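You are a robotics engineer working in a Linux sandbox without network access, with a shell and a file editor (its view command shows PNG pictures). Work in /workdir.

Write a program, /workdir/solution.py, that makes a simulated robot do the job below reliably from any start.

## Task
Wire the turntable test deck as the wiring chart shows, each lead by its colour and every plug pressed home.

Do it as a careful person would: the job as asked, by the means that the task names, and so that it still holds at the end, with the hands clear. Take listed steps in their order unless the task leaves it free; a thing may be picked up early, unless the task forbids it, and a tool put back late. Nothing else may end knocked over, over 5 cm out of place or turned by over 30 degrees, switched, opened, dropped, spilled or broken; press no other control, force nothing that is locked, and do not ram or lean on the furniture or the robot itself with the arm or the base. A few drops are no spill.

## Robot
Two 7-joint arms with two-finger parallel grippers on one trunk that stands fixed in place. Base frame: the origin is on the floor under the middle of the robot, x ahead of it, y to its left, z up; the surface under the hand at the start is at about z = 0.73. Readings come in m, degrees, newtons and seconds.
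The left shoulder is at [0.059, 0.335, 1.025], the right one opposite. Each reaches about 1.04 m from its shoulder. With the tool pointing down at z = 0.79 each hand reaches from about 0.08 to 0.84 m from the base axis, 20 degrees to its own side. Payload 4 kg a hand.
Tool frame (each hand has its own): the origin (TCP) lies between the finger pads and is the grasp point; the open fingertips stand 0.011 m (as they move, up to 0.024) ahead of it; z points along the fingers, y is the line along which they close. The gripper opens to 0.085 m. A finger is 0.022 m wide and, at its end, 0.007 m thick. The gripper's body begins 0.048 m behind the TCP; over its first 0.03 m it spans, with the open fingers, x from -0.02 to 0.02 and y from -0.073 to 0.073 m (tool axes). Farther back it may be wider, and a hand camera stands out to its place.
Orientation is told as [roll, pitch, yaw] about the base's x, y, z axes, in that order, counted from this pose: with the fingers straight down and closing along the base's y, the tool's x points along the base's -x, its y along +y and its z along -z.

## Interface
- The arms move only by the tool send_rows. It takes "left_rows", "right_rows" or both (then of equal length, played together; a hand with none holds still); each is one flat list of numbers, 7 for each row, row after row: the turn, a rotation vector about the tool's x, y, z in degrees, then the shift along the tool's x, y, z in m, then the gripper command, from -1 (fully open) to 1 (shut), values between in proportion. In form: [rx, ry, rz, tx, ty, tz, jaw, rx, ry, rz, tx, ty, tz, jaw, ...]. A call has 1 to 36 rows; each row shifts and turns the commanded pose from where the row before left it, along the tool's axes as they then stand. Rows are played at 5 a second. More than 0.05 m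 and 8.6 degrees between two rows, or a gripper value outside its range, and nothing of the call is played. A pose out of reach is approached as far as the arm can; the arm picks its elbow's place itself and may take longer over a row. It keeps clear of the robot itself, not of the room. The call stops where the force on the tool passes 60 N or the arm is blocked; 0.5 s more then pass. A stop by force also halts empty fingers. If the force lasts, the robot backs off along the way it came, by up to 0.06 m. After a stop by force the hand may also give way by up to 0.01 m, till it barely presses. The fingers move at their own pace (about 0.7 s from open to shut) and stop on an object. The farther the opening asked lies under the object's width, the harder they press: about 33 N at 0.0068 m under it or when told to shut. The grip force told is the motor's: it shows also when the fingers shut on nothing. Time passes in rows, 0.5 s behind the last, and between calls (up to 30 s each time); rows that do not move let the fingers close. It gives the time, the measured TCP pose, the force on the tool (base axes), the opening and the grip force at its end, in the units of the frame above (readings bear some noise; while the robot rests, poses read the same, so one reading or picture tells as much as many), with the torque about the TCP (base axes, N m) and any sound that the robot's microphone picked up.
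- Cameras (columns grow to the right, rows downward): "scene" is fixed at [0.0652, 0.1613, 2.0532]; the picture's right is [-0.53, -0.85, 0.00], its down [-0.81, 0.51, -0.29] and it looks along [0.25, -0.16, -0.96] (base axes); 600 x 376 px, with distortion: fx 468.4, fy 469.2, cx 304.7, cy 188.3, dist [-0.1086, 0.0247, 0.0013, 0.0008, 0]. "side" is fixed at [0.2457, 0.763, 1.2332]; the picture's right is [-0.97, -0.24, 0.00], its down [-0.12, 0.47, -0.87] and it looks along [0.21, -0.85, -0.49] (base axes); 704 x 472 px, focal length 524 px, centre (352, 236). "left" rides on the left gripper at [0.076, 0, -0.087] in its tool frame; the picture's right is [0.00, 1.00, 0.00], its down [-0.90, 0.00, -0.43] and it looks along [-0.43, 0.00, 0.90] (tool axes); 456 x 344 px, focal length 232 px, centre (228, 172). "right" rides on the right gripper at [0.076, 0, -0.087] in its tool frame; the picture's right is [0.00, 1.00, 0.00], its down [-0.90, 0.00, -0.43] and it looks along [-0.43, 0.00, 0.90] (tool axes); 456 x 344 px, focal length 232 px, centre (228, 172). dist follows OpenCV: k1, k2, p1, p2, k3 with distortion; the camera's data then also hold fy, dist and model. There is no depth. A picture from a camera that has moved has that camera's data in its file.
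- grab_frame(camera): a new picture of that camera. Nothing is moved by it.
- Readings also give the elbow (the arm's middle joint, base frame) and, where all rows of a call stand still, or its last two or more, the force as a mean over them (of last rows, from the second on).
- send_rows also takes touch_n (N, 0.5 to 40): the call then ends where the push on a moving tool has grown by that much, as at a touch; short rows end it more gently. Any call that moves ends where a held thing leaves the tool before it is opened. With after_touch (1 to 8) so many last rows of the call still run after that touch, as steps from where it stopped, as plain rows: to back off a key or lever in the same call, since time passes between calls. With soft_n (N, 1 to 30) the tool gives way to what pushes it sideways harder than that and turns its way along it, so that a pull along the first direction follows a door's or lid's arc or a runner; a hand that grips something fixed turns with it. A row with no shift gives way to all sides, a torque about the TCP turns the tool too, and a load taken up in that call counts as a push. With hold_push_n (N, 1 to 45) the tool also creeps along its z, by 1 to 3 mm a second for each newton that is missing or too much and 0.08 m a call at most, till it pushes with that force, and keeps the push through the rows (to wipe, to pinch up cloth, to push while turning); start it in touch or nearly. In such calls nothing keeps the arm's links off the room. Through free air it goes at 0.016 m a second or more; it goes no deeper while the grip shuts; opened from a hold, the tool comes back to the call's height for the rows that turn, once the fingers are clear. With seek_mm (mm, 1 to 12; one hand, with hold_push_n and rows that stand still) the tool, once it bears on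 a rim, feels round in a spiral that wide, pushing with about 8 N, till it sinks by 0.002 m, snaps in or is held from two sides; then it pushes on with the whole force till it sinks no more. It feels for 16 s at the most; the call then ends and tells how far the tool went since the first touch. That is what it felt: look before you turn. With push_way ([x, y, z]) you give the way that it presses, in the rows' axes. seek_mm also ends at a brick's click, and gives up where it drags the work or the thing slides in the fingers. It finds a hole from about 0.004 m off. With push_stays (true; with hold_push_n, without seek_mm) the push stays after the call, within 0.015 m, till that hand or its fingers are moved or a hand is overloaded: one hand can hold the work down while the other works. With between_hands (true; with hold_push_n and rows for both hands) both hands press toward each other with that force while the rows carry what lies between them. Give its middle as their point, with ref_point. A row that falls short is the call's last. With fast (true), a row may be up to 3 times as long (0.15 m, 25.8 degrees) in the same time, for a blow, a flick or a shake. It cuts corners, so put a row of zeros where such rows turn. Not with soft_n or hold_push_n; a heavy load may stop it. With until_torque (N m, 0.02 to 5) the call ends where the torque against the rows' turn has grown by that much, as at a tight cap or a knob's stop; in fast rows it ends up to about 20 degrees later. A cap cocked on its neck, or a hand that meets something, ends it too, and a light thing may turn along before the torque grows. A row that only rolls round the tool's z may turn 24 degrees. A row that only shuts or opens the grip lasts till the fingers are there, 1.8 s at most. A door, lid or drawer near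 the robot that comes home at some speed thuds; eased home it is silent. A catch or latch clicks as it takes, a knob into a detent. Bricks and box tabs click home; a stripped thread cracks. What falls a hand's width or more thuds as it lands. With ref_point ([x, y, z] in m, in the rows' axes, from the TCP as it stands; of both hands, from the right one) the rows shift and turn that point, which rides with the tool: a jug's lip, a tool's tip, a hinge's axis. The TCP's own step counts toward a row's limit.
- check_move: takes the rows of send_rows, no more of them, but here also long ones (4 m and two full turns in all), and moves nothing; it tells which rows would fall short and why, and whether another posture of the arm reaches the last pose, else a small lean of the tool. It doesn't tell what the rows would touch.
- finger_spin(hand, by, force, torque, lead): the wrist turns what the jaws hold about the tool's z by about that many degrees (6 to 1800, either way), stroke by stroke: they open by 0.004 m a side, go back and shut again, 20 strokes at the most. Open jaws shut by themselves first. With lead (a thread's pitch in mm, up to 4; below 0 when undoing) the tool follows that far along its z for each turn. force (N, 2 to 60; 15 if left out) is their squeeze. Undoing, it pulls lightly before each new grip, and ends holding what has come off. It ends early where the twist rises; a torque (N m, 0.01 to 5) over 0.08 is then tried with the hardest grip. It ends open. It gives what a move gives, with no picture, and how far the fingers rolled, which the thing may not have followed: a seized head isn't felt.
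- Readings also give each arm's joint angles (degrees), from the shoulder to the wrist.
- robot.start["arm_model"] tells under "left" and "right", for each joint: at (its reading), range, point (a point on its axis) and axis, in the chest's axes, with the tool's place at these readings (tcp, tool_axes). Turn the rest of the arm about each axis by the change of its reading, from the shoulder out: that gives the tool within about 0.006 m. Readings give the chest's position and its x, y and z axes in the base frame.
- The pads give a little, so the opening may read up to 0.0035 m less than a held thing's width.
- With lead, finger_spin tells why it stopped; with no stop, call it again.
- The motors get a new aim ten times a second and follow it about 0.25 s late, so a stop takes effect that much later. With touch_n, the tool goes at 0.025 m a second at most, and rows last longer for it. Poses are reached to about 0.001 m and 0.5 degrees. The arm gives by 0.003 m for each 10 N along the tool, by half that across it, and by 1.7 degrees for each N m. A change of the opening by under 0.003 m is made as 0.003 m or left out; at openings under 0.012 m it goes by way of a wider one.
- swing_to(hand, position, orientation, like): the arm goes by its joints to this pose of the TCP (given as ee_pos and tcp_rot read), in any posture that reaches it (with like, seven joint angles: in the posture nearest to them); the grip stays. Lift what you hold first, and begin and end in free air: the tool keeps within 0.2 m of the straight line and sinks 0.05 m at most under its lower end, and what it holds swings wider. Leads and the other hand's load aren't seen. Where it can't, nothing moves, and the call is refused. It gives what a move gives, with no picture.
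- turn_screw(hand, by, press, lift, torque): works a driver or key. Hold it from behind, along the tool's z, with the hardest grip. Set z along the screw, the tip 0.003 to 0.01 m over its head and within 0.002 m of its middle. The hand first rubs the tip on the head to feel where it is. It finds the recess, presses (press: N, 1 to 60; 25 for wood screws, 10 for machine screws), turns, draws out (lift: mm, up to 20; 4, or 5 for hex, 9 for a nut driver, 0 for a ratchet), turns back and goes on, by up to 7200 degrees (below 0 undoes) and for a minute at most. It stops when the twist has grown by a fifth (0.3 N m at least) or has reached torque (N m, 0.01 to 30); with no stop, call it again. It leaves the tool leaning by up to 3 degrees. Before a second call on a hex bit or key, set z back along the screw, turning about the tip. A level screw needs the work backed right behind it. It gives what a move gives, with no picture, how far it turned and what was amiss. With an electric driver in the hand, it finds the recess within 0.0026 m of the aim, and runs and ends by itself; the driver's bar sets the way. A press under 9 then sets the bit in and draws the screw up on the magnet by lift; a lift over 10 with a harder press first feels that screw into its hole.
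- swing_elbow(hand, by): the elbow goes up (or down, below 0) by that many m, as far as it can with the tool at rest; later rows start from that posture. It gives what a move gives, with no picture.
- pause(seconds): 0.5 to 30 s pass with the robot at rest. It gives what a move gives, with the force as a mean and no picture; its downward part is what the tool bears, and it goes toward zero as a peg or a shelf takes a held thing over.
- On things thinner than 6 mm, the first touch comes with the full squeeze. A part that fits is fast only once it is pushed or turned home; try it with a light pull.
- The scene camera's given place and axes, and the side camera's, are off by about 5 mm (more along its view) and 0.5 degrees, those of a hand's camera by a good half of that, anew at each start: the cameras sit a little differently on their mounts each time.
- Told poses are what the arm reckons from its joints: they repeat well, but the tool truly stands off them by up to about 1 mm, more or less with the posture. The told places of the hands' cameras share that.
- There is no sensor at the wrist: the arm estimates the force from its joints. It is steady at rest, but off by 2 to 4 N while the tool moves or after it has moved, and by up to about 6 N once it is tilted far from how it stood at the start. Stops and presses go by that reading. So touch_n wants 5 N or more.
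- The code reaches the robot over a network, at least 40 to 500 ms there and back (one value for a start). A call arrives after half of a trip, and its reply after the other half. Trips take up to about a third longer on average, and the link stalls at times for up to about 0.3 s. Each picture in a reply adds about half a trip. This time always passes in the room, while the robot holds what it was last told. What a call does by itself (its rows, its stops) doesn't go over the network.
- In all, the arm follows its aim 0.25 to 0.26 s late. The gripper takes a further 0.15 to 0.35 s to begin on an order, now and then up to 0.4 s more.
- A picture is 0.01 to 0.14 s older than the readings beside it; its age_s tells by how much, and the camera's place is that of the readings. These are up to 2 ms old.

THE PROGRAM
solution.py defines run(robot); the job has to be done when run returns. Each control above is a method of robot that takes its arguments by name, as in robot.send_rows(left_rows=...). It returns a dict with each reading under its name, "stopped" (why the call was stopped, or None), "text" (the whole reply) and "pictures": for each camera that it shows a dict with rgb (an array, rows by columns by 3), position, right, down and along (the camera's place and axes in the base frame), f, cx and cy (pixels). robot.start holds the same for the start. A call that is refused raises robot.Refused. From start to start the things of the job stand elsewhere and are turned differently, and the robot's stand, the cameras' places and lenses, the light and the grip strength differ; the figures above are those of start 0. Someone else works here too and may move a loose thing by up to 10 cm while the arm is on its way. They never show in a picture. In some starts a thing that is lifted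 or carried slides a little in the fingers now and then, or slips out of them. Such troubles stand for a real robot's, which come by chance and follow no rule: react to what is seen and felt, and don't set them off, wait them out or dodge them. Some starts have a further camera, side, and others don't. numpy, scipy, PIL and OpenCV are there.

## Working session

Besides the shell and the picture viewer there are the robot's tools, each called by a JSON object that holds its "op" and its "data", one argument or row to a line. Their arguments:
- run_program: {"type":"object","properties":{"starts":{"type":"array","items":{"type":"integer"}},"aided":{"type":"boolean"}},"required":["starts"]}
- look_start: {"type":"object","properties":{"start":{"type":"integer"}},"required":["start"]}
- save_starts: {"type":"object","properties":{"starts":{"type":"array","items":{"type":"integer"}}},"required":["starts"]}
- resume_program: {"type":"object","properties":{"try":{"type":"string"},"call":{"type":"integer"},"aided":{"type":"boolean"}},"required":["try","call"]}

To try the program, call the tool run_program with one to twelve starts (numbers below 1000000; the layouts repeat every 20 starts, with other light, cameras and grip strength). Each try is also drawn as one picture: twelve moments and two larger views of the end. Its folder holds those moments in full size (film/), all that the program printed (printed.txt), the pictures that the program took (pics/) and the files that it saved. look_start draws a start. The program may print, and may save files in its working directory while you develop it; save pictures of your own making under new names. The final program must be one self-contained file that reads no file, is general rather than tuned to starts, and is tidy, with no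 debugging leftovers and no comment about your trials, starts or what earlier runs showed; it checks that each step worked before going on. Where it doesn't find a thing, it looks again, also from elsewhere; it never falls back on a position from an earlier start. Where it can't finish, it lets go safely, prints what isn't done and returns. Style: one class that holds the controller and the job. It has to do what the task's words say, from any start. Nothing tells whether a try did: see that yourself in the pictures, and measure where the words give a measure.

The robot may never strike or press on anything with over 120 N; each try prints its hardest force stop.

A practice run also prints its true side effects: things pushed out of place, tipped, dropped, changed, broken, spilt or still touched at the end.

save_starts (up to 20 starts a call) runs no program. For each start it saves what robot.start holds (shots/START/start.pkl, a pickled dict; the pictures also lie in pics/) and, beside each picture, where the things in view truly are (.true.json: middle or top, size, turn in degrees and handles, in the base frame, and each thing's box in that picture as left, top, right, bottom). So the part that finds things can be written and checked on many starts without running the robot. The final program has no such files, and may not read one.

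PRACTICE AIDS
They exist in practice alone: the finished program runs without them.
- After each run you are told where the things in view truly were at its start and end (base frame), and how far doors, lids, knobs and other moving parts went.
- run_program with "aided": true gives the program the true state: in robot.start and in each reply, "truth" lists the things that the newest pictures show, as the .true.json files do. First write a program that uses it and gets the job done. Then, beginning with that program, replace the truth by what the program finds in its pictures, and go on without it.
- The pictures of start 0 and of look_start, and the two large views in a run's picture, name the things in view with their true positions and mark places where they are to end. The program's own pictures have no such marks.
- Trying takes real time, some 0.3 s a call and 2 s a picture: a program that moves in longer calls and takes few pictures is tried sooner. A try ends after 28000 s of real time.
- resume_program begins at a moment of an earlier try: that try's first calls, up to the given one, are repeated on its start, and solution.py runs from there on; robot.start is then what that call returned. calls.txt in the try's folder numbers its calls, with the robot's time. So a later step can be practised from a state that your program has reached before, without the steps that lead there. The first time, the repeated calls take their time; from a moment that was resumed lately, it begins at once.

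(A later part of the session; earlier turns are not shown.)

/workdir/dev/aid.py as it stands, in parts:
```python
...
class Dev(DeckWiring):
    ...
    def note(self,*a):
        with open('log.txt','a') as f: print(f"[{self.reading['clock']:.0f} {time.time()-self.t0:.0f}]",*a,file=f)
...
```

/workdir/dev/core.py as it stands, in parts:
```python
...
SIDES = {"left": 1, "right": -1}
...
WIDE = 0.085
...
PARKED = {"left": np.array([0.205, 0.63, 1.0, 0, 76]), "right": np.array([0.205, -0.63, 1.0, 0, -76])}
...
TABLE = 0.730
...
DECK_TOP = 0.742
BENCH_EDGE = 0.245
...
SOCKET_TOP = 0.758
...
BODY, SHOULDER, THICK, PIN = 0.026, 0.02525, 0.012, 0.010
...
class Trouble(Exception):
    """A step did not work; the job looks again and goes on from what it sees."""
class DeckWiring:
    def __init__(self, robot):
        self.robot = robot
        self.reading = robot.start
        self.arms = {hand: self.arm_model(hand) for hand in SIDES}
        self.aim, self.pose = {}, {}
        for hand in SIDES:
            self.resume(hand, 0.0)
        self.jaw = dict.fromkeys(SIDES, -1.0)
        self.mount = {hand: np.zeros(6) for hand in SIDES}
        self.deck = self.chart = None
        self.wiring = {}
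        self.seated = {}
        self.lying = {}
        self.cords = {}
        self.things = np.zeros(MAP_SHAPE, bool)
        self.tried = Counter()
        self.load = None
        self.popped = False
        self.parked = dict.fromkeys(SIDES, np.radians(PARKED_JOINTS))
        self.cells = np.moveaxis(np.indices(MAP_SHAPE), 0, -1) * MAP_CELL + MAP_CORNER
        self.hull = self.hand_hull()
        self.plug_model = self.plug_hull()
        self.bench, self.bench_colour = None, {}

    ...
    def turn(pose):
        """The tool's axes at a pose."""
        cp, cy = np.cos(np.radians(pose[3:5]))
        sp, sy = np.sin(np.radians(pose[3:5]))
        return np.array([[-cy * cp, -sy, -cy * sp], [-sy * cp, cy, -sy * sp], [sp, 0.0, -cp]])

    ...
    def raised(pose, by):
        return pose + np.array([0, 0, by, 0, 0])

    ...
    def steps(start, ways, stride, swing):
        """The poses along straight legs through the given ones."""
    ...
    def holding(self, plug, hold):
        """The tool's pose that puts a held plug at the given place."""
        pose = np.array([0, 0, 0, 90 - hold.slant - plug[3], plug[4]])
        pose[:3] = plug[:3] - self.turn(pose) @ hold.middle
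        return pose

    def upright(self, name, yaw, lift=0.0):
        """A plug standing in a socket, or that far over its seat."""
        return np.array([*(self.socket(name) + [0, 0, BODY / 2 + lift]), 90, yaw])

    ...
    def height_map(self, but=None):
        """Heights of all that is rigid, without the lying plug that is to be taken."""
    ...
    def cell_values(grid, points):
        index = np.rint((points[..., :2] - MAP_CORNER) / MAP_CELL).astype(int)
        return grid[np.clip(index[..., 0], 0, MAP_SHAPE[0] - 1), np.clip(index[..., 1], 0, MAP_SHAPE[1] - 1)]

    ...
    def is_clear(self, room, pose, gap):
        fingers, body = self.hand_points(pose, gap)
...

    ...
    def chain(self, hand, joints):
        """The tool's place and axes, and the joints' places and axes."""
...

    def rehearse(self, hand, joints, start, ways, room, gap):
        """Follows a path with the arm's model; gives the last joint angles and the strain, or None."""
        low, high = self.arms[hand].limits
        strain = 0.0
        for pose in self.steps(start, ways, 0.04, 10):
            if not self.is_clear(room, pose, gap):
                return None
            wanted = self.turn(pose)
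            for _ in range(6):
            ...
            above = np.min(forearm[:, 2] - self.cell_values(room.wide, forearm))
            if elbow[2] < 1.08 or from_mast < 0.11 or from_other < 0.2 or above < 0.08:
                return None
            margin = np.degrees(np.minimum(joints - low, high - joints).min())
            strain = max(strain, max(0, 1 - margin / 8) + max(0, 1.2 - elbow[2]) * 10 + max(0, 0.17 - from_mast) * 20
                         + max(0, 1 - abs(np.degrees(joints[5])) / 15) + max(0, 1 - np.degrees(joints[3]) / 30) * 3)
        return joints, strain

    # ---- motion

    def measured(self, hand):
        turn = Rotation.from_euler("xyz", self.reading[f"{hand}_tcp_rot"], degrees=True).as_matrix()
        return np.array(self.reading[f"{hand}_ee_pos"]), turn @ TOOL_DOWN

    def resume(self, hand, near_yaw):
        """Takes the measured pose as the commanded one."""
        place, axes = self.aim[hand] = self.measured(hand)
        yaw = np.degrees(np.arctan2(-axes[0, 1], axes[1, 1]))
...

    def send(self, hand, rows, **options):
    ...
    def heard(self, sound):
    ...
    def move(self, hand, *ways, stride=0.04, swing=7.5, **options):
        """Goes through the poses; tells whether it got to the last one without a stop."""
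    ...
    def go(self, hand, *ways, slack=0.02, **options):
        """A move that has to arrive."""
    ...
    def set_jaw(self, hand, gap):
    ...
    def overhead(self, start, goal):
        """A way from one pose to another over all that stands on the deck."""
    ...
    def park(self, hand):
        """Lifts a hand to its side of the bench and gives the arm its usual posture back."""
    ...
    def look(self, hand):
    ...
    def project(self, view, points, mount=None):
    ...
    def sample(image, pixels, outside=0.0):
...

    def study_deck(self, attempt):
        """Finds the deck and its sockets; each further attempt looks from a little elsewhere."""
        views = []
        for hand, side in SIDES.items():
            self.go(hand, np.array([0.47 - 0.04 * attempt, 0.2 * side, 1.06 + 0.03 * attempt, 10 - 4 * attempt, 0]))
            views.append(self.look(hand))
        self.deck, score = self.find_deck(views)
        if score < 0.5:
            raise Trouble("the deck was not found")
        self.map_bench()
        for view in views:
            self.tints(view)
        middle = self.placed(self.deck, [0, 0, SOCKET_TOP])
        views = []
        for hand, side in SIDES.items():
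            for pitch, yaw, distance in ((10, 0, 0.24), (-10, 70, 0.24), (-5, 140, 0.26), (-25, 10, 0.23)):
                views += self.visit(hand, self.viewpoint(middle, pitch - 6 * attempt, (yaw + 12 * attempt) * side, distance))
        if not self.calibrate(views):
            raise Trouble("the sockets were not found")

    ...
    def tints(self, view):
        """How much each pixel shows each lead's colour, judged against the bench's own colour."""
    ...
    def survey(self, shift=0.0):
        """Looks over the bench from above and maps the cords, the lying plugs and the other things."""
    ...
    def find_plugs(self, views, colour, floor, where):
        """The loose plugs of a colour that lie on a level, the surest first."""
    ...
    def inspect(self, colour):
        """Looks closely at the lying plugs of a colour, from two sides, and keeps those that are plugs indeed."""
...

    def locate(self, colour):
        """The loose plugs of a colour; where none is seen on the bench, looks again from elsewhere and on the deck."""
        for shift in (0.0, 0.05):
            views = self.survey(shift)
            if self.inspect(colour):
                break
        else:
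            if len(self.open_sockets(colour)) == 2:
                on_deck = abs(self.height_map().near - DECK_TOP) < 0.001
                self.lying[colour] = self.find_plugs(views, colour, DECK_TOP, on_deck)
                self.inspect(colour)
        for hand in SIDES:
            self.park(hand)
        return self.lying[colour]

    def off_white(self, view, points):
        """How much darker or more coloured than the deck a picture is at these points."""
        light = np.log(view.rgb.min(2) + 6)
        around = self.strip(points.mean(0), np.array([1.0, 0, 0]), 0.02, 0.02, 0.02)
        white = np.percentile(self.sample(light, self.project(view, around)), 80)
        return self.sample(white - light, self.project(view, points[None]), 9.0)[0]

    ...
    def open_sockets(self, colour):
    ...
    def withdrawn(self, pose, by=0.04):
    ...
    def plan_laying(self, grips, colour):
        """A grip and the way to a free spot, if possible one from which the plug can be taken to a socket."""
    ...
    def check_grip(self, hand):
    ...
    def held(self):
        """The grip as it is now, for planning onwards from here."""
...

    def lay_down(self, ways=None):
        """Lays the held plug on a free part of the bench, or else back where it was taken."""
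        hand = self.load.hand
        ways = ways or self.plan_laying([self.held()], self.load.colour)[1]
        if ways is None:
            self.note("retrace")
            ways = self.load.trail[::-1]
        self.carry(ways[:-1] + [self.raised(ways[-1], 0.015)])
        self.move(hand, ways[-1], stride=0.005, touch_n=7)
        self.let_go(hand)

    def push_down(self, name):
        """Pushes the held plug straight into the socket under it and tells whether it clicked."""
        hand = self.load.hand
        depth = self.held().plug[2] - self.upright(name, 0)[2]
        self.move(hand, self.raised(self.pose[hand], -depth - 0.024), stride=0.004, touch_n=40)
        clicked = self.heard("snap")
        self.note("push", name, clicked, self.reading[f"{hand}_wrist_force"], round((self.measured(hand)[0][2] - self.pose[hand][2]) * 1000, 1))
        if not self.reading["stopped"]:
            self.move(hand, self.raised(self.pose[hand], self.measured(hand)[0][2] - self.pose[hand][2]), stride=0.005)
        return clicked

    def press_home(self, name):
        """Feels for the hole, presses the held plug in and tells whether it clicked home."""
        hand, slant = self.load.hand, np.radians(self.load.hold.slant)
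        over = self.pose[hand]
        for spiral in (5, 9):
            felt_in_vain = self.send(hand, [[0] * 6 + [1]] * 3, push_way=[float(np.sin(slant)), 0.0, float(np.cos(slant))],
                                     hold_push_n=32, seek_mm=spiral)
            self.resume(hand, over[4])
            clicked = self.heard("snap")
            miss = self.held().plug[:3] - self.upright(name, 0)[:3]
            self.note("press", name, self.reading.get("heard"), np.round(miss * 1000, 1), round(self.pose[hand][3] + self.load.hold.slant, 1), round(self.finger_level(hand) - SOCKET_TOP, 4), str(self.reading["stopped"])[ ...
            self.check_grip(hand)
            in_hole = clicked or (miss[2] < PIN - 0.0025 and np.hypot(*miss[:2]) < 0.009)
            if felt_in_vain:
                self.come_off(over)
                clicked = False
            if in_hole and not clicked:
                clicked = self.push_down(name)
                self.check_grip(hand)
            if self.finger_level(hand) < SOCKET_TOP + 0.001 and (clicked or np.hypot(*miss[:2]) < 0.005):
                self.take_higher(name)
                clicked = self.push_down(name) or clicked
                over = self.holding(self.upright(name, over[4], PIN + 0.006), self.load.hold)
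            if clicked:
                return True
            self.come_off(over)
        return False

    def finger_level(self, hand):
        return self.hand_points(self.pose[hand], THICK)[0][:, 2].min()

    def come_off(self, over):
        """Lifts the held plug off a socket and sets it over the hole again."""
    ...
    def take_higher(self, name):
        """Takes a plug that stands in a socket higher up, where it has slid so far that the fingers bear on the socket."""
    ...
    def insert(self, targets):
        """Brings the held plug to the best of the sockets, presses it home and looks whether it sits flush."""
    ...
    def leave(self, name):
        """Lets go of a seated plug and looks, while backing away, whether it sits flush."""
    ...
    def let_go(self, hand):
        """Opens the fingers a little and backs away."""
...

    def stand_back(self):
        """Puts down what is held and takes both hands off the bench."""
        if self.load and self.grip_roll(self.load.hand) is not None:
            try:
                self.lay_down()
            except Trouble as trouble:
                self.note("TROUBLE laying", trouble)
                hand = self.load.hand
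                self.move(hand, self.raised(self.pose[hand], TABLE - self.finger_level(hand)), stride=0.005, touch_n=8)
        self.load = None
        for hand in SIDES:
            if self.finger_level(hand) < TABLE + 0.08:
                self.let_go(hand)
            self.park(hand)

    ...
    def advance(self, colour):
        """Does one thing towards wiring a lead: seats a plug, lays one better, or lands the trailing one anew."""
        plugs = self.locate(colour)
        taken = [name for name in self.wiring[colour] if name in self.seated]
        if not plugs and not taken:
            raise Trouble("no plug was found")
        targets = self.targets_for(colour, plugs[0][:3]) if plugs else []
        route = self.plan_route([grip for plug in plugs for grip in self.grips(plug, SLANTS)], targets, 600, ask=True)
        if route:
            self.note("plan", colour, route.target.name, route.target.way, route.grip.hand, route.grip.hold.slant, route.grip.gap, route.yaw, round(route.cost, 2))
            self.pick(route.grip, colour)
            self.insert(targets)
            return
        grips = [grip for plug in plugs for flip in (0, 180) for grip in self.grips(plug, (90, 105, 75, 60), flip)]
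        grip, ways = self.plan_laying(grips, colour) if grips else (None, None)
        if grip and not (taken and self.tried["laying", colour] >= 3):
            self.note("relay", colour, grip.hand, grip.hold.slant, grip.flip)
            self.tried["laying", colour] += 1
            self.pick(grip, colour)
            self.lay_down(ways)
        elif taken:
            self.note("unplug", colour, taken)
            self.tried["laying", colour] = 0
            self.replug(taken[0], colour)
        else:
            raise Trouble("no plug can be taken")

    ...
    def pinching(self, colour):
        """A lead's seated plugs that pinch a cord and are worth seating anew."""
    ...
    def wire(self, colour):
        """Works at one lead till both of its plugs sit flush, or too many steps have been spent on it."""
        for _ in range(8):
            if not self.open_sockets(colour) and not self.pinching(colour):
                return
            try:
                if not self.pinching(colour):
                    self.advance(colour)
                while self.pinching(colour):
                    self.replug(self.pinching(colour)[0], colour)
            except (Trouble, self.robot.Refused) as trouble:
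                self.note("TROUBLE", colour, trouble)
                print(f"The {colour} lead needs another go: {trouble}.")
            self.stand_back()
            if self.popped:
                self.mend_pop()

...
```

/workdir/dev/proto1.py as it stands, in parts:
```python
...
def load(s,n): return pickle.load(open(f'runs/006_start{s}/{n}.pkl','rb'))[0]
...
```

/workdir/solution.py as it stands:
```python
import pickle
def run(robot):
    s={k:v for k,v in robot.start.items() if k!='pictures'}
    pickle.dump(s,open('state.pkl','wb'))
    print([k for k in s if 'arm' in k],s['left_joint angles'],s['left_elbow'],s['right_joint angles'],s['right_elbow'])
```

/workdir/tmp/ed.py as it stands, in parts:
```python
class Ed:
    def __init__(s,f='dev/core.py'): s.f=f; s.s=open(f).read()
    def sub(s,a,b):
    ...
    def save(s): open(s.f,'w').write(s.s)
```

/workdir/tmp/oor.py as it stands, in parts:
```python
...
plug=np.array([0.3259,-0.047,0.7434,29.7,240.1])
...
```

```bash
cd /workdir && cat tmp/ed.py && cat > tmp/e1.py <<'EOF'
import re
f='dev/core.py'; s=open(f).read()
def rep(a,b):
    global s
    assert s.count(a)==1,(s.count(a),a); s=s.replace(a,b)
def between(a,b,new):
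    global s
    i=s.index(a); j=s.index(b,i); s=s[:i]+new+s[j:]

between('    def rehearse(', '    # ---- motion', '''    def leeway(self, hand, joints, room):
        """By how much the elbow is high enough, and the forearm off the mast, the other hand and the room."""
        tcp, _, points, _ = self.chain(hand, joints)
        forearm = np.linspace(points[3], points[5], 8)
        other = PARKED[hand][:2] * [1, -1]
        return np.array([points[3, 2] - 1.08, np.linalg.norm(forearm[:, :2], axis=1).min() - 0.11,
                         min(np.linalg.norm(point[:2] - other) for point in (tcp, points[5])) - 0.2,
                         np.min(forearm[:, 2] - self.cell_values(room.wide, forearm)) - 0.08])

    def solve(self, hand, joints, pose):
        """The joint angles for a pose that is near the given ones, or None."""
        low, high = self.arms[hand].limits
        wanted = self.turn(pose)
        for _ in range(6):
            tcp, tool, points, axes = self.chain(hand, joints)
            miss = np.r_[pose[:3] - tcp, cv2.Rodrigues(wanted @ tool.T)[0].ravel()]
            if np.abs(miss).max() < 0.002:
                return joints
            jacobian = np.vstack([np.cross(axes, tcp - points).T, axes.T])
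            free = np.ones(7)
            for _ in range(2):
                usable = jacobian * free
                change = usable.T @ np.linalg.solve(usable @ usable.T + 1e-5 * np.eye(6), miss)
                free[((joints >= high) & (change > 0)) | ((joints <= low) & (change < 0))] = 0
            joints = np.clip(joints + change / max(1, np.abs(change).max() / 0.4), low, high)
        return None

    def rehearse(self, hand, joints, start, ways, room, gap):
        """Follows a path with the arm's model; gives the last joint angles and the strain, or None."""
        low, high = self.arms[hand].limits
        at_start = self.leeway(hand, joints, room)
        least = np.where(at_start < 0, at_start - 0.03, 0)
        strain = 0.0
        for pose in self.steps(start, ways, 0.04, 10):
            joints = self.solve(hand, joints, pose) if self.is_clear(room, pose, gap) else None
            if joints is None:
                return None
            leeway = self.leeway(hand, joints, room)
            if np.any(leeway < least):
                return None
            angles = np.degrees([np.minimum(joints - low, high - joints).min(), abs(joints[5]), joints[3]])
            strain = max(strain, np.maximum(1 - angles / [8, 15, 30], 0) @ [1, 1, 3]
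                         + np.maximum([0.12, 0.06] - leeway[:2], 0) @ [10, 20])
        return joints, strain

''')

rep('''        views = []
        for hand, side in SIDES.items():
            self.go(hand, np.array([0.47 - 0.04 * attempt, 0.2 * side, 1.06 + 0.03 * attempt, 10 - 4 * attempt, 0]))
            views.append(self.look(hand))
        self.deck, score''','''        views = []
        for hand, side in SIDES.items():
            pose = np.array([0.47 - 0.04 * attempt, 0.2 * side, 1.06 + 0.03 * attempt, 10 - 4 * attempt, 0])
            self.go(hand, *self.overhead(self.pose[hand], pose))
            views.append(self.look(hand))
            self.park(hand)
        self.deck, score''')
rep('''    def study_deck(self, attempt):
        """Finds the deck and its sockets; each further attempt looks from a little elsewhere."""
        views = []
''','''    def study_deck(self, attempt):
        """Finds the deck and its sockets; each further attempt looks from a little elsewhere."""
        if attempt:
            self.stand_back()
        views = []
''')

between('    def locate(', '    def off_white', '''    def locate(self, colour):
        """The loose plugs of a colour; if none is seen, looks from elsewhere, and on the deck and the bench's edge."""
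        for shift in (0.0, 0.05, -0.04):
            views = self.survey(shift)
            if self.inspect(colour):
                break
        else:
            if len(self.open_sockets(colour)) == 2:
                on_deck = abs(self.height_map().near - DECK_TOP) < 0.001
                at_edge = abs(self.cells[..., 0] - self.deck[0] + BENCH_EDGE) < 0.015
                self.lying[colour] = (self.find_plugs(views, colour, DECK_TOP, on_deck)
                                      + self.find_plugs(views, colour, TABLE, at_edge))
                self.inspect(colour)
        for hand in SIDES:
            self.park(hand)
        return self.lying[colour]

''')

between('    def lay_down(', '    def finger_level', '''    def lay_down(self, ways=None):
        """Lays what is held on a free part of the bench, or else back where it was taken."""
        hand = self.load.hand
        ways = ways or self.plan_laying([self.held()], self.load.colour)[1]
        if ways is None:
            self.note("retrace")
            ways = self.load.trail[::-1]
        self.go(hand, *ways[:-1], self.raised(ways[-1], 0.015), stride=0.02, swing=6)
        self.move(hand, ways[-1], stride=0.005, touch_n=7)
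        self.let_go(hand)

    def bear_down(self, force, rows=8, **options):
        """Pushes the held plug straight down with a force and tells whether it clicked."""
        hand = self.load.hand
        down = [-float(part) for part in self.aim[hand][1][2]]
        self.send(hand, [[0] * 6 + [1]] * rows, push_way=down, hold_push_n=force, **options)
        self.resume(hand, self.pose[hand][4])
        self.note("press", force, options, self.reading.get("heard"), np.round(self.held().plug, 4), self.reading[f"{hand}_wrist_force"], round(self.finger_level(hand) - SOCKET_TOP, 4), str(self.reading["stopped"])[30:50])
        self.check_grip(hand)
        return self.heard("snap")

    def push_down(self):
        return self.bear_down(32) or self.bear_down(45)

    def press_home(self, name):
        """Feels for the hole, presses the held plug in and tells whether it clicked home."""
        hand = self.load.hand
        over = self.pose[hand]
        for spiral in (5, 9):
            clicked = self.bear_down(32, rows=3, seek_mm=spiral)
            miss = self.held().plug[:3] - self.upright(name, 0)[:3]
            self.note("miss", name, np.round(miss * 1000, 1))
            in_hole = clicked or (miss[2] < PIN - 0.0025 and np.hypot(*miss[:2]) < 0.009)
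            if in_hole and not self.reading["stopped"]:
                self.move(hand, self.raised(over, self.pose[hand][2] - over[2]), stride=0.002)
                clicked = False
            if in_hole and not clicked:
                clicked = self.push_down()
            if self.finger_level(hand) < SOCKET_TOP + 0.001 and (clicked or np.hypot(*miss[:2]) < 0.005):
                self.take_higher(name)
                clicked = self.bear_down(32) or clicked or self.bear_down(45)
                over = self.holding(self.upright(name, over[4], PIN + 0.006), self.load.hold)
            if clicked:
                return True
            self.come_off(over)
        return False

''')
rep('clicked = self.push_down(name)\n        self.leave(name)','clicked = self.push_down()\n        self.leave(name)')
between('    def stand_back(', '        self.load = None\n        for hand in SIDES:', '''    def laden(self):
        """Whether the fingers still hold the plug that they took, or at least its cord."""
        return self.load is not None and self.reading[f"{self.load.hand}_finger_gap"] > 0.001

    def stand_back(self):
        """Puts down what is held and takes both hands off the bench."""
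        if self.laden():
            try:
                self.lay_down()
            except Trouble as trouble:
                self.note("TROUBLE laying", trouble)
        if self.laden():
            hand = self.load.hand
            self.move(hand, self.raised(self.pose[hand], TABLE - self.finger_level(hand)), stride=0.005, touch_n=8)
''')
rep('''        if not plugs and not taken:
            raise Trouble("no plug was found")''','''        if not plugs and not taken:
            self.tried["search", colour] += 1
            raise Trouble("no plug was found")''')
rep('''            if not self.open_sockets(colour) and not self.pinching(colour):
                return''','''            if not (self.open_sockets(colour) or self.pinching(colour)) or self.tried["search", colour] >= 3:
                return''')
open(f,'w').write(s)
EOF
python tmp/e1.py && python tmp/oor.py | tail -6 && cat tmp/sim.py | head -50
```

```text
class Ed:
    def __init__(s,f='dev/core.py'): s.f=f; s.s=open(f).read()
    def sub(s,a,b):
        assert s.s.count(a)==1,(a,s.s.count(a)); s.s=s.s.replace(a,b)
    def rep(s,a,b,new):
        assert s.s.count(a)==1,(a,s.s.count(a))
        i=s.s.index(a);j=s.s.index(b,i) if b else len(s.s); s.s=s.s[:i]+new+s.s[j:]
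    def save(s): open(s.f,'w').write(s.s)
[(30, np.float64(2.8)), (15, np.float64(2.9)), (75, np.float64(3.2)), (90, np.float64(3.6)), (0, np.float64(3.8)), (150, np.float64(4.3)), (-15, np.float64(5.3)), (105, np.float64(5.4)), (270, np.float64(7.2))]
ok
ok
ok
[[-173. -124. -173.    4. -173. -115. -173.]
 [ 173.  124.  173.  143.  173.  115.  173.]]
from off import *
from core import *
import time,os
np.set_printoptions(suppress=True,precision=3,linewidth=200)
DeckWiring.note=lambda s,*a: None
def world(s):
    w=DeckWiring(Fake(s))
    T={}
    for f in glob.glob(f'shots/{s}/pics/*.true.json'):
        for t in json.load(open(f))['things']: T[t['name'],tuple(t['centre'])]=t
    T=list(T.values());g=lambda n:[t for t in T if t['name']==n]
    for n,o in (('scrap tray',(.03,-.525)),('display lens',(.13,.44)),('circuit board',(.13,.575)),('backing plate',(-.055,.545))):
        if g(n): w.deck=np.array([*(np.array(g(n)[0]['centre'][:2])+o),0])
    assert w.deck is not None,[t['name'] for t in T]
    t=g('wiring chart')[0];yaw=np.radians(t['yaw']+90)
    w.chart=np.array([t['centre'][0]-0.0965*np.cos(yaw),t['centre'][1]-0.0965*np.sin(yaw),yaw])
    w.wiring={'red':('OUT','COM'),'yellow':('A','NO'),'blue':('N','B'),'black':('L','IN')}
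    L=w.cells-w.deck[:2]
    w.things=((abs(L[...,0]+.03)<.1)&(abs(L[...,1]-.525)<.08))|((abs(L[...,0]+.13)<.035)&(abs(L[...,1]+.44)<.015))|((abs(L[...,0]+.13)<.05)&(abs(L[...,1]+.575)<.09))
    if os.path.exists(f'runs/006_start{s}'):
        T=list({(t['name'],tuple(t['centre'])):t for t in T+sum([pickle.load(open(f'runs/006_start{s}/{h}_survey.pkl','rb'))[2] for h in SIDES],[])}.values())
    for c in COLOURS:
        w.lying[c]=[]
        for t in g(c+' plug'):
            p=np.array([*t['centre'],0,t['yaw']+90.]);p[:3]-=.005*w.pointing(p);w.lying[c].append(p)
        m=np.zeros(MAP_SHAPE,'f4');P=(np.array(g(c+' lead')[0]['corners'] if g(c+' lead') else [[0,0]]*2)[:,:2]-MAP_CORNER)/MAP_CELL
        cv2.polylines(m,[np.rint(P[:,::-1]).astype('i4')],False,1,1)
        for p in w.lying[c]:
            Q=(np.array([p[:2]+k*w.pointing(p)[:2] for k in(-.012,.012)])-MAP_CORNER)/MAP_CELL
            cv2.polylines(m,[np.rint(Q[:,::-1]).astype('i4')],False,1,5)
        w.cords[c]=m
    return w
def D(r): return f"{r.target.name}{'' if r.target.way is None else '@%d'%r.target.way} {r.grip.hand[0]}{r.grip.hold.slant} y{r.yaw} {r.cost:.1f}"
if __name__=='__main__':
  rng=np.random.default_rng(0)
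  for s in map(int,sys.argv[1:]):
    w=world(s);cols=list(w.wiring);out=[];t0=time.time()
    while cols:
        c=sorted(cols,key=['red','black','yellow','blue'].index)[0];cols.remove(c);plugs=w.lying[c]
        if not plugs: out.append(c+' unseen');continue
        tg=w.workable_landings(c,plugs[0][:3]);G=[g for p in plugs for g in w.grips(p,SLANTS)]
        r=w.plan_route(G,tg,150)
        w.lying[c]=[];w.cords[c]*=0
        if not r:
            out.append(f'{c} NONE(g{len(G)},t{len(tg)})')
            for n in w.wiring[c]: w.seated[n]=None
            continue
        w.seated[r.target.name]=None
        a=np.radians(r.target.way+rng.normal()*6)
        p=np.array([*(w.socket(r.target.name)[:2]+.21*np.array([np.cos(a),np.sin(a)])),.7365,0,r.target.way+180+rng.normal()*20])
```

```bash
cd /workdir && python - <<'EOF'
import sys; sys.path.insert(0,'tmp')
from ed import Ed
e=Ed()
e.sub('''self.load is not None and self.reading[f"{self.load.hand}_finger_gap"] > 0.001''','''self.load is not None and 0.001 < self.reading[f"{self.load.hand}_finger_gap"] < THICK + 0.0055''')
e.sub('''        self.load = None
        self.set_jaw(hand, 0.022)
        back = self.withdrawn(self.pose[hand])''','''        self.load = None
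        self.set_jaw(hand, np.clip(self.reading[f"{hand}_finger_gap"] + 0.006, 0.022, WIDE))
        back = self.withdrawn(self.pose[hand])''')
e.sub('''        return np.mean([self.sample(self.tints(view)[colour], self.project(view, fan)).max(1) for view in views or []] or 0)''','''        shown = [self.sample(self.tints(view)[colour], self.project(view, fan)).max(1) for view in views]
        return np.mean(shown) if shown else 0.0''')
e.save()
EOF
cat dev/core.py dev/aid.py > solution.py && python -m pyflakes solution.py 2>/dev/null | head; python tmp/sim.py 0 8 2>&1 | tail -4
```

```text
0 OUT@90 l52 y30 3.8 > COM r52 y0 1.2 | IN@150 r52 y30 5.2 > L l58 y30 1.0 | NO@150 l52 y45 5.4 > A r58 y-30 0.8 | B@-120 r58 y-60 4.8 > N l58 y30 2.0 14
8 OUT@120 l52 y75 3.4 > COM r58 y-15 1.0 | IN@120 r52 y30 4.6 > L r52 y-45 1.6 | yellow NONE(g4,t5) | B@-120 r45 y-60 4.5 > N l52 y30 2.0 13
```

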